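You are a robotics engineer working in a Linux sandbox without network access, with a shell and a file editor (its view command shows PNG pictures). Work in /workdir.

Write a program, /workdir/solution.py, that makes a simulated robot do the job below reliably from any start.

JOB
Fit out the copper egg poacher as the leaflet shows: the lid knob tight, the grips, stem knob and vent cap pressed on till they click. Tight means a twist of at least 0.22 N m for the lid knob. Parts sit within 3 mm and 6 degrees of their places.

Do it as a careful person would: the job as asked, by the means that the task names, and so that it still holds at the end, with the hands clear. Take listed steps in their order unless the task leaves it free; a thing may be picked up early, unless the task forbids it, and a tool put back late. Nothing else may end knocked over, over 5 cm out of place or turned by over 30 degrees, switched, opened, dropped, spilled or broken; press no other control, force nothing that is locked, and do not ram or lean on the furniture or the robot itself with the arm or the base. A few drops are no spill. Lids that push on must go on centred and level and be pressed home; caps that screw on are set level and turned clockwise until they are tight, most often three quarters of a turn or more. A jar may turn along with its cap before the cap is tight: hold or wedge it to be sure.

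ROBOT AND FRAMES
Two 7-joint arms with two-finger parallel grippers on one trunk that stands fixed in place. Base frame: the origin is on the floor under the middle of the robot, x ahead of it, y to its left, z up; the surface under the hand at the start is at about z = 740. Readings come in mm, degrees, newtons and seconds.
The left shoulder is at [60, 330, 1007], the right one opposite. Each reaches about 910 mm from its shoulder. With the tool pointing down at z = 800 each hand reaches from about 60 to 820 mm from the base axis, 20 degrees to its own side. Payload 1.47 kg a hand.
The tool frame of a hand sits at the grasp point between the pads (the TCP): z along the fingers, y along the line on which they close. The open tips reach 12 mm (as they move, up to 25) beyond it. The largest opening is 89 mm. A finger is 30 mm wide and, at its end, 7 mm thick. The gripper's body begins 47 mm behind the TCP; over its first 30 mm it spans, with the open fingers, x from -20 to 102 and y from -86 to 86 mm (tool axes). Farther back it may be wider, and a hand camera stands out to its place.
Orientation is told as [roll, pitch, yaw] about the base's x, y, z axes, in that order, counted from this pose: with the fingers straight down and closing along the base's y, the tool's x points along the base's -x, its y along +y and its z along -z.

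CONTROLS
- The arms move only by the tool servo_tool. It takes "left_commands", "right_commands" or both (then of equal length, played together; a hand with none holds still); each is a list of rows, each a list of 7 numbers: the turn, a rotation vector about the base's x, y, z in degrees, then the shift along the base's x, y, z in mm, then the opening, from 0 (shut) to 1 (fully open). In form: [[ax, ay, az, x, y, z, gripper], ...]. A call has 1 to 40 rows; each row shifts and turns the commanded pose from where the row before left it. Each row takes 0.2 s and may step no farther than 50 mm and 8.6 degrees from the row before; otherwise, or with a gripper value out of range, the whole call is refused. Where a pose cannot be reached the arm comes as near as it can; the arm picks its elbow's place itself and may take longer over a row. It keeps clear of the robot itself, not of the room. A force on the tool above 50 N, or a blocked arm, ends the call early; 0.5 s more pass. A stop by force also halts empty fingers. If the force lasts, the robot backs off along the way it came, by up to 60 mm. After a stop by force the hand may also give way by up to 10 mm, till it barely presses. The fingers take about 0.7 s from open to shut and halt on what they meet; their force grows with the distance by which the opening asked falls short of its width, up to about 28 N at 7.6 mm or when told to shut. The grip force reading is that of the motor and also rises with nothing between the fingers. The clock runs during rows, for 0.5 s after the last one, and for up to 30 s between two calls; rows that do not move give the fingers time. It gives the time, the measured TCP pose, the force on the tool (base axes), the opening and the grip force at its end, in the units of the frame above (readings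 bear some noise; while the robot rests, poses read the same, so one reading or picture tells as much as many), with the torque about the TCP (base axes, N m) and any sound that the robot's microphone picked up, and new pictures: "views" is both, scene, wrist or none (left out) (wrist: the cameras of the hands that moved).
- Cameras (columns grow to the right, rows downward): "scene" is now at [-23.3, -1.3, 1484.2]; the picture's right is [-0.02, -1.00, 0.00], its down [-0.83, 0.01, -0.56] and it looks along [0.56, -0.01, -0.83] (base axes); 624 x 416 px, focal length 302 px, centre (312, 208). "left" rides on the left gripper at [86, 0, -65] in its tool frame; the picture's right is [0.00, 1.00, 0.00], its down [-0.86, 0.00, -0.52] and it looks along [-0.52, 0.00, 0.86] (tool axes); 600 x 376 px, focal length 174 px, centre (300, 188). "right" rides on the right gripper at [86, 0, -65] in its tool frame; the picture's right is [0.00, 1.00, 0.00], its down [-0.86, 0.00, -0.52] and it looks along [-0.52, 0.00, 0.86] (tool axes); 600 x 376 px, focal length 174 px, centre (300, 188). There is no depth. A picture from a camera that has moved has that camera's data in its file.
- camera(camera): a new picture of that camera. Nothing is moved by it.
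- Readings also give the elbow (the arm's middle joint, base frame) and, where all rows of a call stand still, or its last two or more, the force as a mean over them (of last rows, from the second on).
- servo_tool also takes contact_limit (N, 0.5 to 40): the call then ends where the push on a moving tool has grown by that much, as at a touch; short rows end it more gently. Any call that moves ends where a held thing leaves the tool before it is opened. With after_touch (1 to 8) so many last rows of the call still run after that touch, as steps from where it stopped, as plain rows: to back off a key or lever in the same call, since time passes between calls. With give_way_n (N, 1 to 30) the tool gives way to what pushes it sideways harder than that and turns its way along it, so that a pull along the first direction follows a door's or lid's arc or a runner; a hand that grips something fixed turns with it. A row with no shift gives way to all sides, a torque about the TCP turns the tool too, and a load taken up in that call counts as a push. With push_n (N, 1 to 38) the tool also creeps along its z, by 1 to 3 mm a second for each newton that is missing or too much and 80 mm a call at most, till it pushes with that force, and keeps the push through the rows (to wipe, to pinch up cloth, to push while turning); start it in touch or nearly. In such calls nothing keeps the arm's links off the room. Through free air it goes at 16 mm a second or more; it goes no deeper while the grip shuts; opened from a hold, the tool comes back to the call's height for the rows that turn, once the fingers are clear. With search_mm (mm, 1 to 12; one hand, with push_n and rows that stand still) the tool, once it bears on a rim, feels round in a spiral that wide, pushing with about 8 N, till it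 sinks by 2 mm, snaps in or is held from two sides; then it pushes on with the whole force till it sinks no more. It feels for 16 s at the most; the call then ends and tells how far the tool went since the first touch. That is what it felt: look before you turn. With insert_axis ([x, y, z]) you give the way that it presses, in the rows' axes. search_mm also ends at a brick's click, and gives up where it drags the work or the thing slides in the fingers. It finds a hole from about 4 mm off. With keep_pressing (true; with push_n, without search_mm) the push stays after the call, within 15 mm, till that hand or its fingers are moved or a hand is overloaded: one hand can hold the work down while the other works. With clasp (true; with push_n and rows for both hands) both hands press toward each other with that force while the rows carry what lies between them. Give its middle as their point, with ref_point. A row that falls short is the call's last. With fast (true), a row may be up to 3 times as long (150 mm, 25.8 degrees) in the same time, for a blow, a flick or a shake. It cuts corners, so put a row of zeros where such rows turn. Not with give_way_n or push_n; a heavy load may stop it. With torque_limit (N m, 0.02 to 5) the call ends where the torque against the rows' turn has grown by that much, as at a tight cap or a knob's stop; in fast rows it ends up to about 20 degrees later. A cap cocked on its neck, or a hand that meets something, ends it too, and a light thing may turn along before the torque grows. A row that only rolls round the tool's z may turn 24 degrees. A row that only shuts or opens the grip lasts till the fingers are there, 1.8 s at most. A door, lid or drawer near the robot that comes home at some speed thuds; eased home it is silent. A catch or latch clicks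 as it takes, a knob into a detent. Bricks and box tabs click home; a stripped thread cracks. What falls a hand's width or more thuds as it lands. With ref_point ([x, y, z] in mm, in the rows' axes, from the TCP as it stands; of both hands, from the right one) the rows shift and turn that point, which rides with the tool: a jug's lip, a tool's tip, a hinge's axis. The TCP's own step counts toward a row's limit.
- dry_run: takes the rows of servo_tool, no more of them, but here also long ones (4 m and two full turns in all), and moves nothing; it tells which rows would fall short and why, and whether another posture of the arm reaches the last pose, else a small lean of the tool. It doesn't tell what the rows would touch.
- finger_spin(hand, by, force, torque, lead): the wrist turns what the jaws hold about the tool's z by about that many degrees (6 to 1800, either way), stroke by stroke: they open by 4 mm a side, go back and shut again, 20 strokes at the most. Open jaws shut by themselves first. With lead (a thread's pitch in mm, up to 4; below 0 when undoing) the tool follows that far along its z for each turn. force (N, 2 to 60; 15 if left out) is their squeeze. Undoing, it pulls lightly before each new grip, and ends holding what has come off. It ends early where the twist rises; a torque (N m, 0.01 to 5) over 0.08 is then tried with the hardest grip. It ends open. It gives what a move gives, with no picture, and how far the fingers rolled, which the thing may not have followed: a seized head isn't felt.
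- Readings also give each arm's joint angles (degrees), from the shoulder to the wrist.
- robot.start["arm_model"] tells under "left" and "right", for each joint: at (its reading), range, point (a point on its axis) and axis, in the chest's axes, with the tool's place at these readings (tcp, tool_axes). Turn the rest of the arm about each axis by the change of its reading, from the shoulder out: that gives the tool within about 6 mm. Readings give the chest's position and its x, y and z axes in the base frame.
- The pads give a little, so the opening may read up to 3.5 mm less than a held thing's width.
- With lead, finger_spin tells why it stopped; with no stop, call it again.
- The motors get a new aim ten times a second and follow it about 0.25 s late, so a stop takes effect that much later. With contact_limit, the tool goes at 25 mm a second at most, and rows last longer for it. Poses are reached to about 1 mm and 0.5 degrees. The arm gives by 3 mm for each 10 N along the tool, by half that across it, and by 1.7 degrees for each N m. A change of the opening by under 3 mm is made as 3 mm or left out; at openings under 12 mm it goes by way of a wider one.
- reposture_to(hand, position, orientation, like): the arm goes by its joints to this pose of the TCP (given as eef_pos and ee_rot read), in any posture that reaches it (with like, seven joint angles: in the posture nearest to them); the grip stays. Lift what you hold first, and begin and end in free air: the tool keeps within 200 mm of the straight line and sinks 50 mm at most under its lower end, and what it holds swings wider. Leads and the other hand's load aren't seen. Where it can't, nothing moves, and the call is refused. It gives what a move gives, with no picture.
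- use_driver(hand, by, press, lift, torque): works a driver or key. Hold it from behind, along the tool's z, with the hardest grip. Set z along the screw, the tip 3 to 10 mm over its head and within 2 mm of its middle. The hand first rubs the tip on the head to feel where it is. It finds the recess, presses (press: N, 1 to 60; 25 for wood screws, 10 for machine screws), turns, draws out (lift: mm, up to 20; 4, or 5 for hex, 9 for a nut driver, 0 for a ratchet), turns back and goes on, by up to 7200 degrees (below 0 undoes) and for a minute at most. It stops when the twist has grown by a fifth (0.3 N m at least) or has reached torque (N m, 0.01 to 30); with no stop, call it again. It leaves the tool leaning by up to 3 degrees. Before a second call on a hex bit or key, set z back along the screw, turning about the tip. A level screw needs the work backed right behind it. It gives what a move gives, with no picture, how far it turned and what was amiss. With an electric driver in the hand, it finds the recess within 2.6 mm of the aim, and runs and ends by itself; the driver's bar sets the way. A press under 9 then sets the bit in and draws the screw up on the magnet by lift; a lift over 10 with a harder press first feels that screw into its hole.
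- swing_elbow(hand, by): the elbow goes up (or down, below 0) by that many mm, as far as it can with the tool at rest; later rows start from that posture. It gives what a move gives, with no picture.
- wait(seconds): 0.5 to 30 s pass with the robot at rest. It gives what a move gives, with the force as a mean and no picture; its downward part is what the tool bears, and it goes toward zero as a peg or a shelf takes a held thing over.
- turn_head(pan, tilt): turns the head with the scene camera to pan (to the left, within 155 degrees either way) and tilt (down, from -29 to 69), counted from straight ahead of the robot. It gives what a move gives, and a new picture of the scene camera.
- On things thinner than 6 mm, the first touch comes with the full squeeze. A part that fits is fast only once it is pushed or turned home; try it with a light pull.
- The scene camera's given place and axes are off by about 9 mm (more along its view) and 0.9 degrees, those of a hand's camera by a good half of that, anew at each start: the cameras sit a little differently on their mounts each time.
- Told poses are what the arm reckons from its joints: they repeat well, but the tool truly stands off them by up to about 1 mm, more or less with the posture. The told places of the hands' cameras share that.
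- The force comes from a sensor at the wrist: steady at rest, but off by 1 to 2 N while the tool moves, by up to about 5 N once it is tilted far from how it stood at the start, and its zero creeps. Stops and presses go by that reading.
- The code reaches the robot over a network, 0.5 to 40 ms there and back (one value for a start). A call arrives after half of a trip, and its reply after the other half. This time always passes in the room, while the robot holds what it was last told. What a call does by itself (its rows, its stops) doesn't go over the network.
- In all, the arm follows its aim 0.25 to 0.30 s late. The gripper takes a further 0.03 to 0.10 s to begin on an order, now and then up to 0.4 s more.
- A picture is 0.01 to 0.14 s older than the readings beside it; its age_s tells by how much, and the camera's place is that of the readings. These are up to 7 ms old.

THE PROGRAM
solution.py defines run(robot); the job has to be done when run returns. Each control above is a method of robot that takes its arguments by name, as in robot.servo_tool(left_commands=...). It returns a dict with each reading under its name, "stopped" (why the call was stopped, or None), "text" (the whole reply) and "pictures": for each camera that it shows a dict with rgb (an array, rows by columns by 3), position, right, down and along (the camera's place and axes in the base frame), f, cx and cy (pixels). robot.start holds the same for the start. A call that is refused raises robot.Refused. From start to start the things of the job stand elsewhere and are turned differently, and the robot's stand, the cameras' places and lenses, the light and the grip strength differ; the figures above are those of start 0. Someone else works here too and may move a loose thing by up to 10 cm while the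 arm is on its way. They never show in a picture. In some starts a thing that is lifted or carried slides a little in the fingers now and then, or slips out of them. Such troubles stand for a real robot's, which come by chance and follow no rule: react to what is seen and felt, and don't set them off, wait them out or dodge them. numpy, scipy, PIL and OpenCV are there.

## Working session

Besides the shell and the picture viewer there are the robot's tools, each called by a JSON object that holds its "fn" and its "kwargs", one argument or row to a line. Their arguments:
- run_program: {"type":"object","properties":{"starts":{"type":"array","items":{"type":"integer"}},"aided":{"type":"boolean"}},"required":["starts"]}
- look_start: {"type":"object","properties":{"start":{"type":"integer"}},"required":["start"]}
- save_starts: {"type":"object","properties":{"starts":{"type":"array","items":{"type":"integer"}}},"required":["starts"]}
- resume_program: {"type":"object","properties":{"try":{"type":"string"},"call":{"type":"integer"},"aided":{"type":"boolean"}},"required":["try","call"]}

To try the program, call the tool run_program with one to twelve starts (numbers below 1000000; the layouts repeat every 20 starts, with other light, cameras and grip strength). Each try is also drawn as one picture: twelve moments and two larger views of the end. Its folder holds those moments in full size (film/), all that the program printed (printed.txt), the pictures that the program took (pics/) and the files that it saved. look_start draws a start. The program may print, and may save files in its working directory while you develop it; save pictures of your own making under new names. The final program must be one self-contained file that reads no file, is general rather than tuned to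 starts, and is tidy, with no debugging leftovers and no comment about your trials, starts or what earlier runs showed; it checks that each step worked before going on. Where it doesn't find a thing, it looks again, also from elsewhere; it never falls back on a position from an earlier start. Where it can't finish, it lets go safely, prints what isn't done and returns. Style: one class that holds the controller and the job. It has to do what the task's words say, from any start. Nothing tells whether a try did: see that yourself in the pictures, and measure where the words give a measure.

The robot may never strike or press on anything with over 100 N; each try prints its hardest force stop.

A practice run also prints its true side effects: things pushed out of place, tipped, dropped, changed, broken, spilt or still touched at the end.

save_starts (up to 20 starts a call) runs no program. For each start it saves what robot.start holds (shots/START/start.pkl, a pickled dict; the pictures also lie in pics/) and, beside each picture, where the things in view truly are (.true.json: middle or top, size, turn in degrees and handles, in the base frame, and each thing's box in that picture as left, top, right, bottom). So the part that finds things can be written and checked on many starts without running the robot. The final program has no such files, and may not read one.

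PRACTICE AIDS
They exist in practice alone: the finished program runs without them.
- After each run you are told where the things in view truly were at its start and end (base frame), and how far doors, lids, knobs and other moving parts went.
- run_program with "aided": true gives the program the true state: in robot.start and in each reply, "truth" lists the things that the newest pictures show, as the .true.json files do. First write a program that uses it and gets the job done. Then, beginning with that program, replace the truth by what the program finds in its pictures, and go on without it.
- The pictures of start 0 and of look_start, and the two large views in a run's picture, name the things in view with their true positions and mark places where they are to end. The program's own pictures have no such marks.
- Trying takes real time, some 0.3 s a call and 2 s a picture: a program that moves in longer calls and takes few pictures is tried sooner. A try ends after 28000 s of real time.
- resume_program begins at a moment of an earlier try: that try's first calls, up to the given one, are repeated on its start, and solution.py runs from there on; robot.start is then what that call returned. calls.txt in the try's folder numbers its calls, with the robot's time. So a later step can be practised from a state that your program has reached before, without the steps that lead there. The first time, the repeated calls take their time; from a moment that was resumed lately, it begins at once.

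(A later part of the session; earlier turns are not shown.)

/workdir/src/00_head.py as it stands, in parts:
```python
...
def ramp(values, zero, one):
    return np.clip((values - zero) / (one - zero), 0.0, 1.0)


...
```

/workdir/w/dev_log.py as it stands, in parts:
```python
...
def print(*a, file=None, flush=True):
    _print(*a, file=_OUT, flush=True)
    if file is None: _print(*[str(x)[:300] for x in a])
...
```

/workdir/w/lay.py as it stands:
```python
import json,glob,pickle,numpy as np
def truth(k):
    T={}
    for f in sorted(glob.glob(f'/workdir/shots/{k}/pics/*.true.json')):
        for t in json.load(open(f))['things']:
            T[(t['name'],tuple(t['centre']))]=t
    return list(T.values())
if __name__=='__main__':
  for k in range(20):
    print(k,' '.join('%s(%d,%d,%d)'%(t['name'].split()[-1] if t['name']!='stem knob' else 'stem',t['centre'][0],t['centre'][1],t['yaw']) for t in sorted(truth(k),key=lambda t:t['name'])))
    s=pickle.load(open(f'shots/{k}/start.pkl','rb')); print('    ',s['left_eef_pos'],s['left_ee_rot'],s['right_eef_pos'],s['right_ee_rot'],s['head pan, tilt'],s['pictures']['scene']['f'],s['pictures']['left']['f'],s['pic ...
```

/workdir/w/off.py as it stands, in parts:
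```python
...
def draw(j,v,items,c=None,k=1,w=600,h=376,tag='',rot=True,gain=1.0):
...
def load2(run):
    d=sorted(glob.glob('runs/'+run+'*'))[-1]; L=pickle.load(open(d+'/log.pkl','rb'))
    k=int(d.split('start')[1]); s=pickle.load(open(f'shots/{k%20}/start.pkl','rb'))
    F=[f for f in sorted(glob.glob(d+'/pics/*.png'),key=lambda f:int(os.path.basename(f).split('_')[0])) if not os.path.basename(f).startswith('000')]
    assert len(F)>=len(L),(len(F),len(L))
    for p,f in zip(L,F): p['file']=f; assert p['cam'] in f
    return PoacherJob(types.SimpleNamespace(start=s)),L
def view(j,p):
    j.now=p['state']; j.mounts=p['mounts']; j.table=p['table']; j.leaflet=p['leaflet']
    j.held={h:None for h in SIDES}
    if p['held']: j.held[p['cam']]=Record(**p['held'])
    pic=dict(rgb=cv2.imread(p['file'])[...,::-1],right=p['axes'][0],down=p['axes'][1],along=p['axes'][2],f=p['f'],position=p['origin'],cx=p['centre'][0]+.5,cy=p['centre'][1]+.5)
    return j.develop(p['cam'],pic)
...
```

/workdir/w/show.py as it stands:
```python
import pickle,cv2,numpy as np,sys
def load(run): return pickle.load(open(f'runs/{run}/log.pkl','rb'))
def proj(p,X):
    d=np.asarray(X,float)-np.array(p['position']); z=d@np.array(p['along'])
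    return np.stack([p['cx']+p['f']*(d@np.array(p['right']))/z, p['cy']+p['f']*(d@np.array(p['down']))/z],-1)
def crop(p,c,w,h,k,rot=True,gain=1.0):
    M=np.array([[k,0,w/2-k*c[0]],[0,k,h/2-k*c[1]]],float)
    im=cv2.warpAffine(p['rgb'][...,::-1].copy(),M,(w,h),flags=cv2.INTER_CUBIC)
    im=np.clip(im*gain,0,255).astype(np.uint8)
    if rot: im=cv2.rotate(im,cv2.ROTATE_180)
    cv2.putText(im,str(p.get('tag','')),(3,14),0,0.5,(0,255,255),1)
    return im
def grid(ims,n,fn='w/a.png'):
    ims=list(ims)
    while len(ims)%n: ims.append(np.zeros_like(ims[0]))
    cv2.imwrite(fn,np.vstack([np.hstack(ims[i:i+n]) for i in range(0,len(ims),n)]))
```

{"fn": "run_program", "kwargs": {
  "starts": [0,1,2,3,4,5,6,7,8,12,16,19],
  "aided": true
}}

```text
start 0: the program ran to its end; ended at 454 s after 227 calls; force stops 0; side effects: none; picture: runs/039_start0/film.png
truly, at the start (base frame, mm): copper pan middle [486.0, -44.0, 773.0], turned -90.0 degrees; cup rack middle [617.0, 385.0, 752.0], turned 114.0 degrees; egg cup middle [386.0, 163.0, 761.0], turned 164.0 degrees; egg cup middle [457.0, 321.0, 761.0], turned -9.0 degrees; egg cup middle [347.0, 315.0, 761.0], turned -47.0 degrees; egg cup middle [548.0, 138.0, 761.0], turned -40.0 degrees; copper lid middle [522.0, -398.0, 762.0], turned -100.0 degrees; brass knob collar middle [522.0, -232.0, 744.0], turned -102.0 degrees; side grip middle [297.0, -28.0, 747.0], turned -169.0 degrees; side grip middle [341.0, -160.0, 747.0], turned 143.0 degrees; stem knob middle [366.0, -5.0, 747.0], turned -38.0 degrees; lid knob middle [357.0, -334.0, 753.0], turned -94.0 degrees; vent cap middle [451.0, -214.0, 747.0], turned 8.0 degrees; leaflet middle [720.0, -20.0, 873.0], turned -94.0 degrees
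truly, at the end (base frame, mm): copper pan middle [486.0, -44.0, 773.0], turned -90.0 degrees; cup rack middle [487.0, -43.0, 794.0], turned 90.0 degrees; egg cup middle [453.0, -8.0, 782.0], turned 135.0 degrees; egg cup middle [522.0, -76.0, 782.0], turned -45.0 degrees; egg cup middle [454.0, -77.0, 782.0], turned -134.0 degrees; egg cup middle [522.0, -10.0, 782.0], turned 59.0 degrees; copper lid middle [530.0, -382.0, 762.0], turned -99.0 degrees; brass knob collar middle [522.0, -232.0, 744.0], turned -102.0 degrees; side grip middle [297.0, -28.0, 747.0], turned -169.0 degrees; side grip middle [341.0, -160.0, 747.0], turned 143.0 degrees; stem knob middle [487.0, -43.0, 805.0], turned -68.0 degrees; lid knob middle [357.0, -334.0, 753.0], turned -94.0 degrees; vent cap middle [451.0, -214.0, 747.0], turned 8.0 degrees; leaflet middle [720.0, -20.0, 873.0], turned -94.0 degrees
PLAN E 3
setback the left hand missed the egg cup
DROP egg cup 60 [534.7   4.3 874.9] ([522.0, -10.0, 782.0], 0)
DROP lid 72 [ 538.7 -312.7  842.3] ([530.0, -382.0, 762.0], 0)
cpu 43

start 1: the program ran to its end; ended at 408 s after 214 calls; force stops 0; side effects: none; picture: runs/039_start1/film.png
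truly, at the start (base frame, mm): copper pan middle [565.0, -20.0, 773.0], turned -90.0 degrees; cup rack middle [637.0, 255.0, 752.0], turned -73.0 degrees; egg cup middle [397.0, 173.0, 761.0], turned -19.0 degrees; egg cup middle [405.0, 290.0, 761.0], turned 7.0 degrees; egg cup middle [560.0, 487.0, 761.0], turned 110.0 degrees; egg cup middle [489.0, 159.0, 761.0], turned 77.0 degrees; copper lid middle [551.0, -304.0, 762.0], turned -94.0 degrees; brass knob collar middle [378.0, -245.0, 744.0], turned 5.0 degrees; side grip middle [392.0, 42.0, 747.0], turned -43.0 degrees; side grip middle [707.0, 47.0, 747.0], turned -148.0 degrees; stem knob middle [587.0, 386.0, 747.0], turned -85.0 degrees; lid knob middle [402.0, -367.0, 753.0], turned -140.0 degrees; vent cap middle [402.0, -105.0, 747.0], turned 154.0 degrees
truly, at the end (base frame, mm): copper pan middle [565.0, -20.0, 773.0], turned -90.0 degrees; cup rack middle [565.0, -20.0, 794.0], turned -90.0 degrees; egg cup middle [600.0, -53.0, 782.0], turned -46.0 degrees; egg cup middle [600.0, -51.0, 801.0], turned 4.0 degrees; egg cup middle [560.0, 487.0, 761.0], turned 110.0 degrees; egg cup middle [489.0, 159.0, 761.0], turned 77.0 degrees; copper lid middle [569.0, -38.0, 827.0], turned -91.0 degrees; brass knob collar middle [378.0, -245.0, 744.0], turned 5.0 degrees; side grip middle [464.0, -115.0, 747.0], turned -71.0 degrees; side grip middle [707.0, 47.0, 747.0], turned -148.0 degrees; lid knob middle [402.0, -367.0, 753.0], turned -140.0 degrees; vent cap middle [402.0, -105.0, 747.0], turned 154.0 degrees; leaflet middle [860.0, -12.0, 873.0], turned -91.0 degrees
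PLAN F 1
DROP stem knob 26 [565.  -19.5 844.8] ([580.0, -3.0, 751.0], 0)
DROP egg cup 38 [611.8 -67.2 874.3] ([599.0, -54.0, 782.0], 0)
DROP egg cup 50 [611.7 -67.2 873.8] ([599.0, -54.0, 782.0], 0)
DROP side grip 62 [ 529.9 -124.3  847.3] ([464.0, -115.0, 747.0], 0)
DROP lid 74 [564.6 -18.6 874. ] ([569.0, -38.0, 827.0], 11)
cpu 37

start 2: the program ran to its end; ended at 456 s after 214 calls; force stops 0; side effects: none; picture: runs/039_start2/film.png
truly, at the start (base frame, mm): copper pan middle [464.0, 161.0, 773.0], turned -172.0 degrees; cup rack middle [443.0, 402.0, 752.0], turned -43.0 degrees; egg cup middle [273.0, 352.0, 761.0], turned -7.0 degrees; egg cup middle [243.0, 596.0, 761.0], turned -11.0 degrees; egg cup middle [487.0, 574.0, 761.0], turned 124.0 degrees; egg cup middle [259.0, 434.0, 761.0], turned 177.0 degrees; copper lid middle [484.0, -169.0, 762.0], turned -91.0 degrees; brass knob collar middle [305.0, -155.0, 744.0], turned -53.0 degrees; side grip middle [255.0, 171.0, 747.0], turned 115.0 degrees; side grip middle [318.0, -33.0, 747.0], turned 73.0 degrees; stem knob middle [319.0, 549.0, 747.0], turned 62.0 degrees; lid knob middle [289.0, -266.0, 753.0], turned -157.0 degrees; vent cap middle [217.0, -203.0, 747.0], turned -28.0 degrees; leaflet middle [744.0, 179.0, 873.0], turned -96.0 degrees
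truly, at the end (base frame, mm): copper pan middle [464.0, 161.0, 773.0], turned -172.0 degrees; cup rack middle [465.0, 160.0, 794.0], turned -82.0 degrees; egg cup middle [505.0, 131.0, 782.0], turned -38.0 degrees; egg cup middle [437.0, 121.0, 782.0], turned -127.0 degrees; egg cup middle [495.0, 199.0, 782.0], turned 53.0 degrees; egg cup middle [427.0, 188.0, 782.0], turned 128.0 degrees; copper lid middle [538.0, -3.0, 762.0], turned -135.0 degrees; brass knob collar middle [305.0, -155.0, 744.0], turned -53.0 degrees; side grip middle [255.0, 171.0, 747.0], turned 115.0 degrees; side grip middle [318.0, -33.0, 747.0], turned 73.0 degrees; stem knob middle [465.0, 160.0, 805.0], turned 10.0 degrees; lid knob middle [289.0, -266.0, 753.0], turned -157.0 degrees; vent cap middle [217.0, -203.0, 747.0], turned -28.0 degrees; leaflet middle [748.0, 179.0, 873.0], turned -94.0 degrees
PLAN E 3
DROP egg cup 56 [413.  198.5 874.9] ([427.0, 188.0, 782.0], 0)
DROP lid 68 [522.9  61.  873.2] ([538.0, -3.0, 762.0], 0)
cpu 40

start 3: the program ran to its end; ended at 505 s after 252 calls; force stops 0; side effects: none; picture: runs/039_start3/film.png
truly, at the start (base frame, mm): copper pan middle [475.0, 31.0, 773.0], turned -169.0 degrees; cup rack middle [531.0, 399.0, 752.0], turned 78.0 degrees; egg cup middle [490.0, 555.0, 761.0], turned -37.0 degrees; egg cup middle [309.0, 297.0, 761.0], turned 13.0 degrees; egg cup middle [291.0, 403.0, 761.0], turned 97.0 degrees; egg cup middle [384.0, 212.0, 761.0], turned 23.0 degrees; copper lid middle [495.0, -298.0, 762.0], turned 50.0 degrees; brass knob collar middle [316.0, -270.0, 744.0], turned 96.0 degrees; side grip middle [295.0, 84.0, 747.0], turned -28.0 degrees; side grip middle [285.0, -12.0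, 747.0], turned -173.0 degrees; stem knob middle [376.0, 324.0, 747.0], turned 152.0 degrees; lid knob middle [298.0, -349.0, 753.0], turned -95.0 degrees; vent cap middle [588.0, -141.0, 747.0], turned 58.0 degrees
truly, at the end (base frame, mm): copper pan middle [475.0, 31.0, 773.0], turned -169.0 degrees; cup rack middle [476.0, 30.0, 794.0], turned 11.0 degrees; egg cup middle [448.0, -9.0, 796.0], turned -115.0 degrees; egg cup middle [516.0, 2.0, 782.0], turned -34.0 degrees; egg cup middle [503.0, 70.0, 782.0], turned 57.0 degrees; egg cup middle [436.0, 57.0, 782.0], turned 146.0 degrees; copper lid middle [450.0, -68.0, 803.0], turned 172.0 degrees; brass knob collar middle [316.0, -270.0, 744.0], turned 96.0 degrees; side grip middle [295.0, 84.0, 747.0], turned -28.0 degrees; side grip middle [285.0, -12.0, 747.0], turned -173.0 degrees; stem knob middle [476.0, 30.0, 805.0], turned 103.0 degrees; lid knob middle [298.0, -349.0, 753.0], turned -95.0 degrees; vent cap middle [588.0, -141.0, 747.0], turned 58.0 degrees; leaflet middle [785.0, 95.0, 873.0], turned -90.0 degrees
PLAN E 3
setback the egg cup slipped out of the left hand
DROP egg cup 75 [438.2 -26.2 879.3] ([448.0, -9.0, 796.0], 37)
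DROP lid 87 [475.8  30.2 897.4] ([450.0, -68.0, 803.0], 33)
cpu 48

start 4: the program ran to its end; ended at 313 s after 165 calls; force stops 0; side effects: none; picture: runs/039_start4/film.png
truly, at the start (base frame, mm): copper pan middle [438.0, 90.0, 773.0], turned -83.0 degrees; cup rack middle [504.0, 347.0, 752.0], turned 78.0 degrees; egg cup middle [260.0, 481.0, 761.0], turned -19.0 degrees; egg cup middle [250.0, 394.0, 761.0], turned -7.0 degrees; egg cup middle [305.0, 578.0, 761.0], turned 100.0 degrees; egg cup middle [354.0, 333.0, 761.0], turned 104.0 degrees; copper lid middle [468.0, -185.0, 762.0], turned 157.0 degrees; brass knob collar middle [289.0, -150.0, 744.0], turned -89.0 degrees; side grip middle [252.0, 257.0, 747.0], turned -164.0 degrees; side grip middle [272.0, 154.0, 747.0], turned 165.0 degrees; stem knob middle [321.0, 263.0, 747.0], turned 117.0 degrees; lid knob middle [317.0, -377.0, 753.0], turned 93.0 degrees; vent cap middle [224.0, -232.0, 747.0], turned 39.0 degrees; leaflet middle [727.0, 92.0, 873.0], turned -88.0 degrees
truly, at the end (base frame, mm): copper pan middle [438.0, 90.0, 773.0], turned -83.0 degrees; cup rack middle [442.0, 90.0, 806.0], turned 25.0 degrees; egg cup middle [260.0, 481.0, 761.0], turned -19.0 degrees; egg cup middle [250.0, 394.0, 761.0], turned -7.0 degrees; egg cup middle [305.0, 578.0, 761.0], turned 100.0 degrees; egg cup middle [354.0, 333.0, 761.0], turned 104.0 degrees; copper lid middle [361.0, -79.0, 788.0], turned -110.0 degrees; brass knob collar middle [287.0, -151.0, 744.0], turned -92.0 degrees; side grip middle [252.0, 257.0, 747.0], turned -164.0 degrees; side grip middle [275.0, 289.0, 757.0], turned 160.0 degrees; stem knob middle [421.0, 115.0, 751.0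], turned 97.0 degrees; lid knob middle [317.0, -377.0, 753.0], turned 93.0 degrees; vent cap middle [224.0, -232.0, 747.0], turned 39.0 degrees; leaflet middle [727.0, 92.0, 873.0], turned -88.0 degrees
PLAN G 3
DROP side grip 19 [424.2 202.6 846.4] ([275.0, 289.0, 757.0], 160)
other no hand can get hold of the side grip
DROP stem knob 31 [437.8  89.  847.1] ([420.0, 115.0, 751.0], 0)
DROP rack 43 [437.3  90.7 851.2] ([442.0, 90.0, 806.0], 24)
DROP lid 55 [392.8 -17.2 921.9] ([361.0, -79.0, 788.0], 19)
cpu 32

start 5: the program ran to its end; ended at 312 s after 173 calls; force stops 0; side effects: none; picture: runs/039_start5/film.png
truly, at the start (base frame, mm): copper pan middle [415.0, -70.0, 773.0], turned -90.0 degrees; cup rack middle [498.0, 192.0, 752.0], turned 22.0 degrees; egg cup middle [256.0, -44.0, 761.0], turned -72.0 degrees; egg cup middle [503.0, 381.0, 761.0], turned 89.0 degrees; egg cup middle [290.0, 401.0, 761.0], turned 76.0 degrees; egg cup middle [297.0, 189.0, 761.0], turned -18.0 degrees; copper lid middle [397.0, -391.0, 762.0], turned -4.0 degrees; brass knob collar middle [240.0, -260.0, 744.0], turned 78.0 degrees; side grip middle [574.0, -58.0, 747.0], turned -97.0 degrees; side grip middle [571.0, -195.0, 747.0], turned 43.0 degrees; stem knob middle [333.0, 258.0, 747.0], turned -3.0 degrees; lid knob middle [241.0, -443.0, 753.0], turned 115.0 degrees; vent cap middle [339.0, -267.0, 747.0], turned 177.0 degrees
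truly, at the end (base frame, mm): copper pan middle [415.0, -70.0, 773.0], turned -90.0 degrees; cup rack middle [496.0, 106.0, 779.0], turned 10.0 degrees; egg cup middle [256.0, -44.0, 761.0], turned -72.0 degrees; egg cup middle [503.0, 381.0, 761.0], turned 89.0 degrees; egg cup middle [290.0, 401.0, 761.0], turned 76.0 degrees; egg cup middle [297.0, 189.0, 761.0], turned -18.0 degrees; copper lid middle [460.0, -176.0, 801.0], turned -57.0 degrees; brass knob collar middle [240.0, -260.0, 744.0], turned 78.0 degrees; side grip middle [536.0, -6.0, 747.0], turned -101.0 degrees; side grip middle [397.0, -266.0, 747.0], turned -97.0 degrees; stem knob middle [423.0, -5.0, 751.0], turned 19.0 degrees; lid knob middle [241.0, -443.0, 753.0], turned 115.0 degrees; vent cap middle [339.0, -267.0, 747.0], turned 177.0 degrees; leaflet middle [737.0, -125.0, 873.0], turned -92.0 degrees
PLAN G 0
DROP side grip 19 [ 414.6 -182.2  838.6] ([397.0, -266.0, 747.0], 180)
other the right hand missed the side grip
DROP stem knob 33 [414.4 -70.3 847. ] ([423.0, -5.0, 751.0], 180)
DROP rack 43 [466.8  34.5 851. ] ([496.0, 106.0, 779.0], 20)
DROP lid 55 [ 433.  -129.7  870.7] ([460.0, -176.0, 801.0], 31)
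cpu 36

start 6: the program ran to its end; ended at 380 s after 193 calls; force stops 0; side effects: none; picture: runs/039_start6/film.png
truly, at the start (base frame, mm): copper pan middle [487.0, 40.0, 773.0], turned 84.0 degrees; cup rack middle [665.0, 324.0, 752.0], turned -178.0 degrees; egg cup middle [422.0, 279.0, 761.0], turned -145.0 degrees; egg cup middle [403.0, 374.0, 761.0], turned -65.0 degrees; egg cup middle [315.0, 306.0, 761.0], turned -1.0 degrees; egg cup middle [319.0, 173.0, 761.0], turned 120.0 degrees; copper lid middle [505.0, -270.0, 762.0], turned -10.0 degrees; brass knob collar middle [290.0, -225.0, 744.0], turned -129.0 degrees; side grip middle [331.0, 51.0, 747.0], turned 151.0 degrees; side grip middle [285.0, -112.0, 747.0], turned -60.0 degrees; stem knob middle [334.0, 463.0, 747.0], turned -106.0 degrees; lid knob middle [339.0, -319.0, 753.0], turned 54.0 degrees; vent cap middle [284.0, -442.0, 747.0], turned 107.0 degrees; leaflet middle [744.0, -67.0, 873.0], turned -90.0 degrees
truly, at the end (base frame, mm): copper pan middle [487.0, 40.0, 773.0], turned 84.0 degrees; cup rack middle [488.0, 39.0, 794.0], turned 176.0 degrees; egg cup middle [451.0, 13.0, 802.0], turned -148.0 degrees; egg cup middle [403.0, 374.0, 761.0], turned -65.0 degrees; egg cup middle [515.0, 5.0, 800.0], turned 19.0 degrees; egg cup middle [456.0, 75.0, 782.0], turned 132.0 degrees; copper lid middle [442.0, -101.0, 796.0], turned -70.0 degrees; brass knob collar middle [290.0, -225.0, 744.0], turned -129.0 degrees; side grip middle [331.0, 51.0, 747.0], turned 151.0 degrees; side grip middle [285.0, -112.0, 747.0], turned -60.0 degrees; stem knob middle [488.0, 39.0, 805.0], turned 172.0 degrees; lid knob middle [339.0, -319.0, 753.0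], turned 54.0 degrees; vent cap middle [284.0, -442.0, 747.0], turned 107.0 degrees; leaflet middle [744.0, -67.0, 873.0], turned -90.0 degrees
PLAN E 1
DROP egg cup 40 [530.5  -9.2 879.4] ([515.0, 5.0, 800.0], 69)
DROP egg cup 52 [437.5  -4.5 909.4] ([437.0, 23.0, 807.0], 80)
DROP lid 64 [468.3 -32.2 911.5] ([442.0, -101.0, 796.0], 26)
cpu 38

start 7: the program ran to its end; ended at 480 s after 237 calls; force stops 0; side effects: none; picture: runs/039_start7/film.png
truly, at the start (base frame, mm): copper pan middle [517.0, -90.0, 773.0], turned -90.0 degrees; cup rack middle [720.0, 253.0, 752.0], turned -94.0 degrees; egg cup middle [398.0, 162.0, 761.0], turned -11.0 degrees; egg cup middle [356.0, 9.0, 761.0], turned 86.0 degrees; egg cup middle [499.0, 444.0, 761.0], turned 128.0 degrees; egg cup middle [678.0, -38.0, 761.0], turned 5.0 degrees; copper lid middle [597.0, -362.0, 762.0], turned 91.0 degrees; brass knob collar middle [398.0, -453.0, 744.0], turned 112.0 degrees; side grip middle [538.0, 179.0, 747.0], turned -49.0 degrees; side grip middle [505.0, 94.0, 747.0], turned -120.0 degrees; stem knob middle [606.0, 102.0, 747.0], turned -43.0 degrees; lid knob middle [330.0, -291.0, 753.0], turned 174.0 degrees; vent cap middle [345.0, -381.0, 747.0], turned -166.0 degrees
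truly, at the end (base frame, mm): copper pan middle [517.0, -90.0, 773.0], turned -90.0 degrees; cup rack middle [518.0, -91.0, 794.0], turned -90.0 degrees; egg cup middle [552.0, -125.0, 782.0], turned -45.0 degrees; egg cup middle [552.0, -57.0, 782.0], turned 45.0 degrees; egg cup middle [499.0, 444.0, 761.0], turned 128.0 degrees; egg cup middle [484.0, -57.0, 782.0], turned 124.0 degrees; copper lid middle [621.0, -178.0, 797.0], turned -156.0 degrees; brass knob collar middle [398.0, -453.0, 744.0], turned 112.0 degrees; side grip middle [538.0, 179.0, 747.0], turned -49.0 degrees; side grip middle [505.0, 94.0, 747.0], turned -120.0 degrees; stem knob middle [518.0, -91.0, 805.0], turned -44.0 degrees; lid knob middle [330.0, -291.0, 753.0], turned 174.0 degrees; vent cap middle [345.0, -381.0, 747.0], turned -166.0 degrees; leaflet middle [836.0, -112.0, 873.0], turned -86.0 degrees
PLAN E 3
setback the egg cup is hard to get at
setback the right hand missed the egg cup
setback the egg cup isn't where it was
DROP egg cup 67 [471.  -44.3 879.9] ([484.0, -57.0, 782.0], 0)
DROP lid 79 [ 595.2 -154.4  874.2] ([621.0, -178.0, 797.0], 28)
cpu 46

start 8: the program ran to its end; ended at 427 s after 219 calls; force stops 0; side effects: none; picture: runs/039_start8/film.png
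truly, at the start (base frame, mm): copper pan middle [410.0, -32.0, 773.0], turned -90.0 degrees; cup rack middle [510.0, 211.0, 752.0], turned -85.0 degrees; egg cup middle [330.0, 258.0, 761.0], turned -53.0 degrees; egg cup middle [441.0, 438.0, 761.0], turned -145.0 degrees; egg cup middle [313.0, 355.0, 761.0], turned -81.0 degrees; egg cup middle [260.0, 148.0, 761.0], turned 39.0 degrees; copper lid middle [525.0, -339.0, 762.0], turned 73.0 degrees; brass knob collar middle [249.0, 20.0, 744.0], turned -74.0 degrees; side grip middle [555.0, 7.0, 747.0], turned 94.0 degrees; side grip middle [240.0, -49.0, 747.0], turned -99.0 degrees; stem knob middle [221.0, 287.0, 747.0], turned -139.0 degrees; lid knob middle [341.0, -355.0, 753.0], turned -125.0 degrees; vent cap middle [277.0, -205.0, 747.0], turned -174.0 degrees; leaflet middle [734.0, 14.0, 873.0], turned -95.0 degrees
truly, at the end (base frame, mm): copper pan middle [410.0, -32.0, 773.0], turned -90.0 degrees; cup rack middle [412.0, -32.0, 794.0], turned -90.0 degrees; egg cup middle [446.0, -68.0, 796.0], turned -46.0 degrees; egg cup middle [377.0, 2.0, 782.0], turned 134.0 degrees; egg cup middle [377.0, -67.0, 782.0], turned -136.0 degrees; egg cup middle [447.0, 3.0, 796.0], turned 47.0 degrees; copper lid middle [335.0, -210.0, 788.0], turned -173.0 degrees; brass knob collar middle [249.0, 20.0, 744.0], turned -74.0 degrees; side grip middle [555.0, 7.0, 747.0], turned 94.0 degrees; side grip middle [240.0, -49.0, 747.0], turned -99.0 degrees; stem knob middle [412.0, -32.0, 805.0], turned -168.0 degrees; lid knob middle [341.0, -355.0, 753.0], turned -125.0 degrees; stitched buffing mop middle [380.0, -790.0, 1111.0], turned -150.0 degrees
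PLAN E 2
DROP egg cup 47 [458.2  14.1 874. ] ([447.0, 3.0, 796.0], 34)
DROP egg cup 59 [457.6 -79.6 874.7] ([446.0, -68.0, 796.0], 37)
DROP lid 71 [ 343.  -185.2  885.2] ([335.0, -210.0, 788.0], 19)
cpu 41

start 12: the program ran to its end; ended at 332 s after 176 calls; force stops 0; side effects: none; picture: runs/039_start12/film.png
truly, at the start (base frame, mm): copper pan middle [465.0, 30.0, 773.0], turned -90.0 degrees; cup rack middle [588.0, 306.0, 752.0], turned -97.0 degrees; egg cup middle [390.0, 545.0, 761.0], turned 141.0 degrees; egg cup middle [419.0, 232.0, 761.0], turned 8.0 degrees; egg cup middle [308.0, 423.0, 761.0], turned -58.0 degrees; egg cup middle [606.0, 87.0, 761.0], turned -60.0 degrees; copper lid middle [524.0, -301.0, 762.0], turned -78.0 degrees; brass knob collar middle [405.0, -459.0, 744.0], turned 154.0 degrees; side grip middle [324.0, 12.0, 747.0], turned 97.0 degrees; side grip middle [280.0, -190.0, 747.0], turned 153.0 degrees; stem knob middle [394.0, 395.0, 747.0], turned 56.0 degrees; lid knob middle [300.0, -51.0, 753.0], turned 177.0 degrees; vent cap middle [340.0, -190.0, 747.0], turned 166.0 degrees
truly, at the end (base frame, mm): copper pan middle [465.0, 30.0, 773.0], turned -90.0 degrees; cup rack middle [570.0, 221.0, 752.0], turned -98.0 degrees; egg cup middle [390.0, 545.0, 761.0], turned 141.0 degrees; egg cup middle [419.0, 232.0, 761.0], turned 8.0 degrees; egg cup middle [308.0, 423.0, 761.0], turned -58.0 degrees; egg cup middle [606.0, 87.0, 761.0], turned -60.0 degrees; copper lid middle [473.0, -116.0, 796.0], turned -83.0 degrees; brass knob collar middle [405.0, -459.0, 744.0], turned 154.0 degrees; side grip middle [303.0, 38.0, 747.0], turned 94.0 degrees; stem knob middle [449.0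, 49.0, 751.0], turned -10.0 degrees; lid knob middle [300.0, -51.0, 753.0], turned 177.0 degrees; vent cap middle [340.0, -190.0, 747.0], turned 166.0 degrees; leaflet middle [785.0, -90.0, 873.0], turned -82.0 degrees
PLAN G 2
DROP side grip 19 [464.9 -83.1 846.1] ([480.0, -146.0, 747.0], 180)
DROP side grip 29 [289.7  50.6 814.7] ([303.0, 38.0, 747.0], 0)
DROP stem knob 41 [466.7  28.9 847.5] ([449.0, 49.0, 751.0], 0)
other the left hand missed the rack
DROP lid 57 [471.9 -42.1 870.7] ([473.0, -116.0, 796.0], 26)
cpu 32

start 16: the program ran to its end; ended at 407 s after 211 calls; force stops 0; side effects: none; picture: runs/039_start16/film.png
truly, at the start (base frame, mm): copper pan middle [440.0, 103.0, 773.0], turned 177.0 degrees; cup rack middle [597.0, 336.0, 752.0], turned -61.0 degrees; egg cup middle [362.0, 376.0, 761.0], turned -65.0 degrees; egg cup middle [256.0, 484.0, 761.0], turned -141.0 degrees; egg cup middle [426.0, 628.0, 761.0], turned 0.0 degrees; egg cup middle [418.0, 267.0, 761.0], turned 19.0 degrees; copper lid middle [473.0, -199.0, 762.0], turned 34.0 degrees; brass knob collar middle [255.0, 42.0, 744.0], turned -119.0 degrees; side grip middle [270.0, 179.0, 747.0], turned -26.0 degrees; side grip middle [255.0, -45.0, 747.0], turned 35.0 degrees; stem knob middle [526.0, 520.0, 747.0], turned 81.0 degrees; lid knob middle [223.0, -273.0, 753.0], turned -54.0 degrees; vent cap middle [280.0, -184.0, 747.0], turned -17.0 degrees; leaflet middle [744.0, -24.0, 873.0], turned -91.0 degrees
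truly, at the end (base frame, mm): copper pan middle [440.0, 103.0, 773.0], turned 177.0 degrees; cup rack middle [440.0, 103.0, 794.0], turned -93.0 degrees; egg cup middle [364.0, 226.0, 761.0], turned 146.0 degrees; egg cup middle [426.0, 628.0, 761.0], turned 0.0 degrees; egg cup middle [418.0, 267.0, 761.0], turned 19.0 degrees; copper lid middle [410.0, 8.0, 804.0], turned 165.0 degrees; brass knob collar middle [255.0, 42.0, 744.0], turned -119.0 degrees; side grip middle [270.0, 179.0, 747.0], turned -26.0 degrees; side grip middle [294.0, 33.0, 747.0], turned 15.0 degrees; stem knob middle [492.0, 148.0, 754.0], turned 131.0 degrees; lid knob middle [223.0, -273.0, 753.0], turned -54.0 degrees; vent cap middle [280.0, -184.0, 747.0], turned -17.0 degrees; leaflet middle [744.0, -24.0, 873.0], turned -91.0 degrees
PLAN F 2
DROP stem knob 26 [438.6 102.  845.2] ([492.0, 148.0, 754.0], 90)
DROP egg cup 38 [394.1 151.4 874.3] ([364.0, 226.0, 761.0], 0)
DROP egg cup 50 [389.9  57.2 875.5] ([404.0, 72.0, 795.0], 44)
DROP side grip 62 [315.5  80.  846.9] ([294.0, 33.0, 747.0], 0)
DROP lid 74 [440.7 103.  899. ] ([410.0, 8.0, 804.0], 33)
cpu 35

start 19: the program ran to its end; ended at 380 s after 198 calls; force stops 0; side effects: none; picture: runs/039_start19/film.png
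truly, at the start (base frame, mm): copper pan middle [415.0, 80.0, 773.0], turned -90.0 degrees; cup rack middle [601.0, 448.0, 752.0], turned 74.0 degrees; egg cup middle [248.0, 276.0, 761.0], turned -32.0 degrees; egg cup middle [370.0, 586.0, 761.0], turned -31.0 degrees; egg cup middle [554.0, 261.0, 761.0], turned -51.0 degrees; egg cup middle [340.0, 279.0, 761.0], turned 85.0 degrees; copper lid middle [433.0, -282.0, 762.0], turned 144.0 degrees; brass knob collar middle [242.0, -106.0, 744.0], turned 47.0 degrees; side grip middle [564.0, 20.0, 747.0], turned 137.0 degrees; side grip middle [537.0, -101.0, 747.0], turned 155.0 degrees; stem knob middle [424.0, 298.0, 747.0], turned -76.0 degrees; lid knob middle [448.0, -104.0, 753.0], turned -126.0 degrees; vent cap middle [315.0, -96.0, 747.0], turned 165.0 degrees; leaflet middle [724.0, 22.0, 873.0], turned -91.0 degrees
truly, at the end (base frame, mm): copper pan middle [415.0, 80.0, 773.0], turned -90.0 degrees; cup rack middle [416.0, 81.0, 794.0], turned 1.0 degrees; egg cup middle [248.0, 276.0, 761.0], turned -32.0 degrees; egg cup middle [383.0, 48.0, 796.0], turned 177.0 degrees; egg cup middle [554.0, 261.0, 761.0], turned -51.0 degrees; egg cup middle [336.0, 172.0, 761.0], turned 144.0 degrees; copper lid middle [476.0, -224.0, 762.0], turned 145.0 degrees; brass knob collar middle [242.0, -106.0, 744.0], turned 47.0 degrees; side grip middle [564.0, 20.0, 747.0], turned 137.0 degrees; side grip middle [452.0, 126.0, 772.0], turned 161.0 degrees; lid knob middle [448.0, -104.0, 753.0], turned -126.0 degrees; vent cap middle [315.0, -96.0, 747.0], turned 165.0 degrees; leaflet middle [724.0, 22.0, 873.0], turned -91.0 degrees
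PLAN F 1
DROP stem knob 26 [414.4  80.4 844.6] ([433.0, 93.0, 754.0], 85)
DROP egg cup 38 [462.3 128.7 877.2] ([336.0, 172.0, 761.0], 0)
DROP egg cup 50 [368.3  33.8 874.9] ([383.0, 48.0, 796.0], 39)
DROP side grip 62 [414.4 193.3 846.8] ([452.0, 126.0, 772.0], 90)
other the right hand missed the lid
cpu 36
```

```bash
cd /workdir && export OMP_NUM_THREADS=1 OPENBLAS_NUM_THREADS=1 && cat > w/t.py <<'E'
exec(open('w/off.py').read())
ims=[]
for d in sorted(glob.glob('runs/039_*')):
    run=d[5:]
    j,L=load2(run) if not run.endswith('t1') else load2(run+'[!0-9]' if 0 else run)
    for i,p in enumerate(L):
        d=p.get('drop')
        if d and d['true'] and d['kind']=='egg cup' and d['true']['centre'][2]>790:
            t=d['true']; print(run,i,t)
            row=[]
            for q in L[i+4:i+8]:
                v=view(j,q); s=max(t['size'])
                row.append(draw(j,v,[],t['centre'],1.8,220,190,tag='%s %d %d'%(run[9:],i,t['tilt']),gain=1.0))
            ims+=row
grid(ims,8)
E
sed -i "s#d=sorted(glob.glob('runs/'+run+'\*'))\[-1\]#d='runs/'+run if os.path.isdir('runs/'+run) else sorted(glob.glob('runs/'+run+'*'))[-1]#" w/off.py; python3 w/t.py | cut -c1-260
```

```text
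039_start16 50 {'name': 'egg cup', 'centre': [404.0, 72.0, 795.0], 'size': [56.0, 56.0, 42.0], 'yaw': -139.0, 'tilt': 44, 'foot_top_z': [753.0, 837.0]}
039_start19 50 {'name': 'egg cup', 'centre': [383.0, 48.0, 796.0], 'size': [56.0, 56.0, 42.0], 'yaw': 177.0, 'tilt': 39, 'foot_top_z': [756.0, 836.0]}
039_start3 75 {'name': 'egg cup', 'centre': [448.0, -9.0, 796.0], 'size': [56.0, 56.0, 42.0], 'yaw': -115.0, 'tilt': 37, 'foot_top_z': [755.0, 836.0]}
039_start6 40 {'name': 'egg cup', 'centre': [515.0, 5.0, 800.0], 'size': [56.0, 56.0, 42.0], 'yaw': 19.0, 'tilt': 69, 'foot_top_z': [759.0, 842.0]}
039_start6 52 {'name': 'egg cup', 'centre': [437.0, 23.0, 807.0], 'size': [56.0, 56.0, 42.0], 'yaw': -130.0, 'tilt': 80, 'foot_top_z': [765.0, 850.0]}
039_start8 47 {'name': 'egg cup', 'centre': [447.0, 3.0, 796.0], 'size': [56.0, 56.0, 42.0], 'yaw': 47.0, 'tilt': 34, 'foot_top_z': [760.0, 832.0]}
039_start8 59 {'name': 'egg cup', 'centre': [446.0, -68.0, 796.0], 'size': [56.0, 56.0, 42.0], 'yaw': -46.0, 'tilt': 37, 'foot_top_z': [759.0, 833.0]}
```

View /workdir/w/a.png

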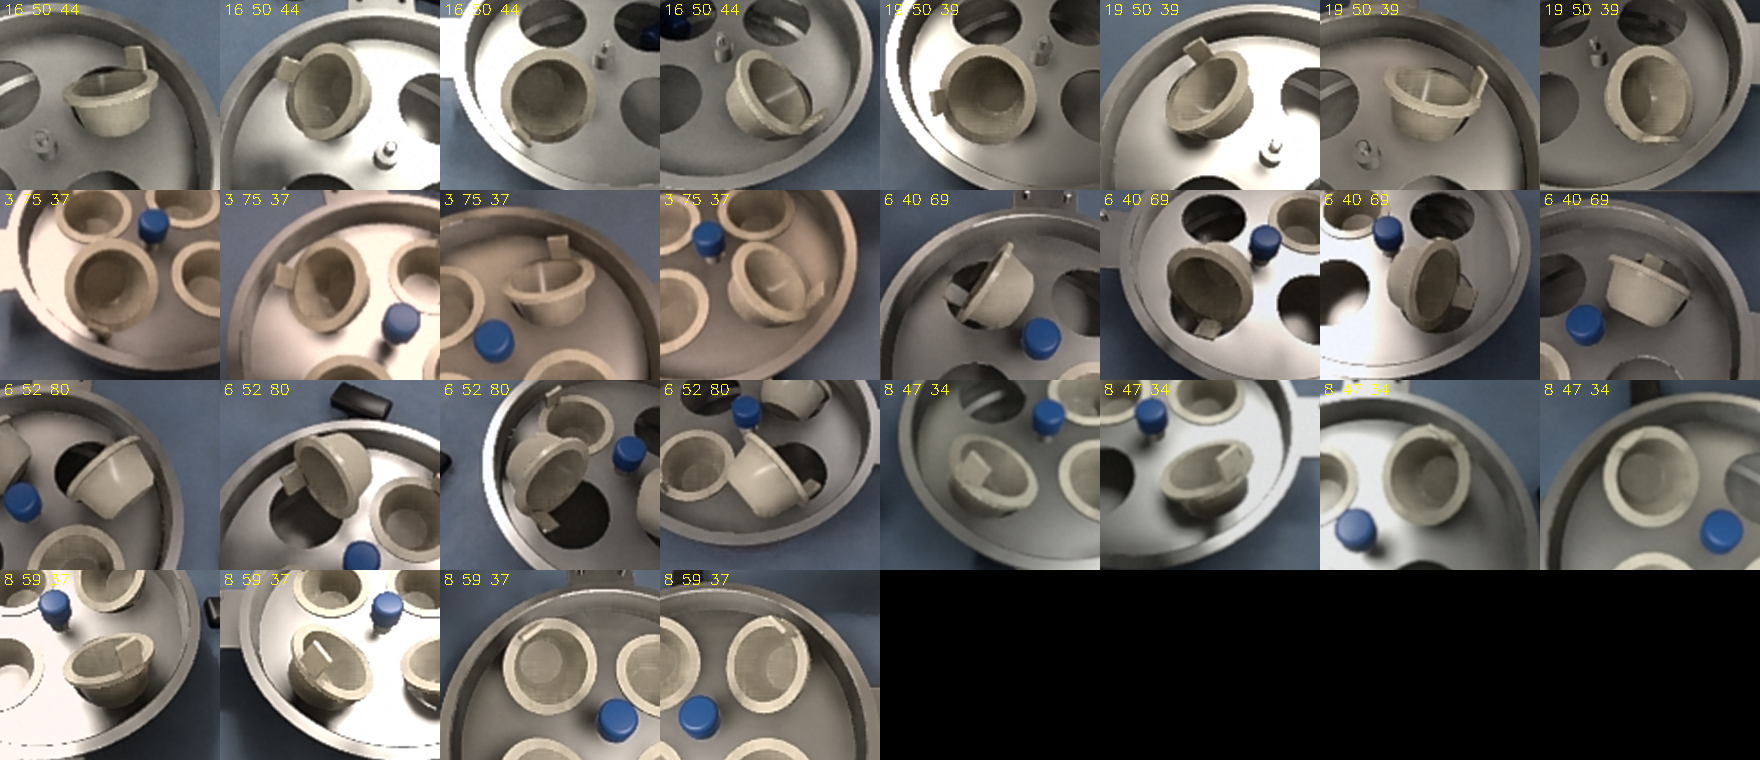

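```bash
cd /workdir && export OMP_NUM_THREADS=1 OPENBLAS_NUM_THREADS=1 && cat > w/t.py <<'E'
exec(open('w/off.py').read())
D=[]
for d in sorted(glob.glob('runs/03[789]_*')):
    run=d[5:]
    j,L=load2(run)
    for i,p in enumerate(L):
        if p.get('drop') and p['drop']['true']: D.append((run,i,p['drop']['kind'],p['drop']['true'],p['drop']['near']))
pickle.dump(D,open('w/drops.pkl','wb'))
ims=[];ims2=[]
for run,i,kind_,t,_ in D:
    j,L=load2(run)
    if kind_=='egg cup' and t['centre'][2]>790:
        for q in L[i:i+8:4]+L[i+5:i+7]:
            v=view(j,q); lg=np.log(cv2.GaussianBlur(v.rgb,(0,0),1.0)+8)
            b=lg[...,2]-lg[...,1]-j.table_colour[v.camera][1]; r=lg[...,0]-lg[...,1]-j.table_colour[v.camera][0]
            v.rgb=cv2.applyColorMap(np.uint8(255*ramp(-b,0.1,0.6)),cv2.COLORMAP_TURBO)[...,::-1].astype(np.float32)
            ims.append(draw(j,v,[],t['centre'],1.2,220,170,tag='%s %d %d'%(run[9:],i,t['tilt'])))
    elif run>'039' and kind_!='egg cup' and (t['tilt']>0 or t['centre'][2]>748):
        for q in L[i+4:i+8:2] if len(L)>i+6 else L[i:i+4:2]:
            v=view(j,q); ims2.append(draw(j,v,[],t['centre'],0.6 if t['size'][0]>100 else 1.2,180,150,tag='%s %s %d %d'%(kind_[:4],run[9:],i,t['tilt'])))
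grid(ims2,10); os.rename('w/a.png','w/b.png'); grid(ims,8)
E
python3 w/t.py | cut -c1-260
```

```text
(no output)
```

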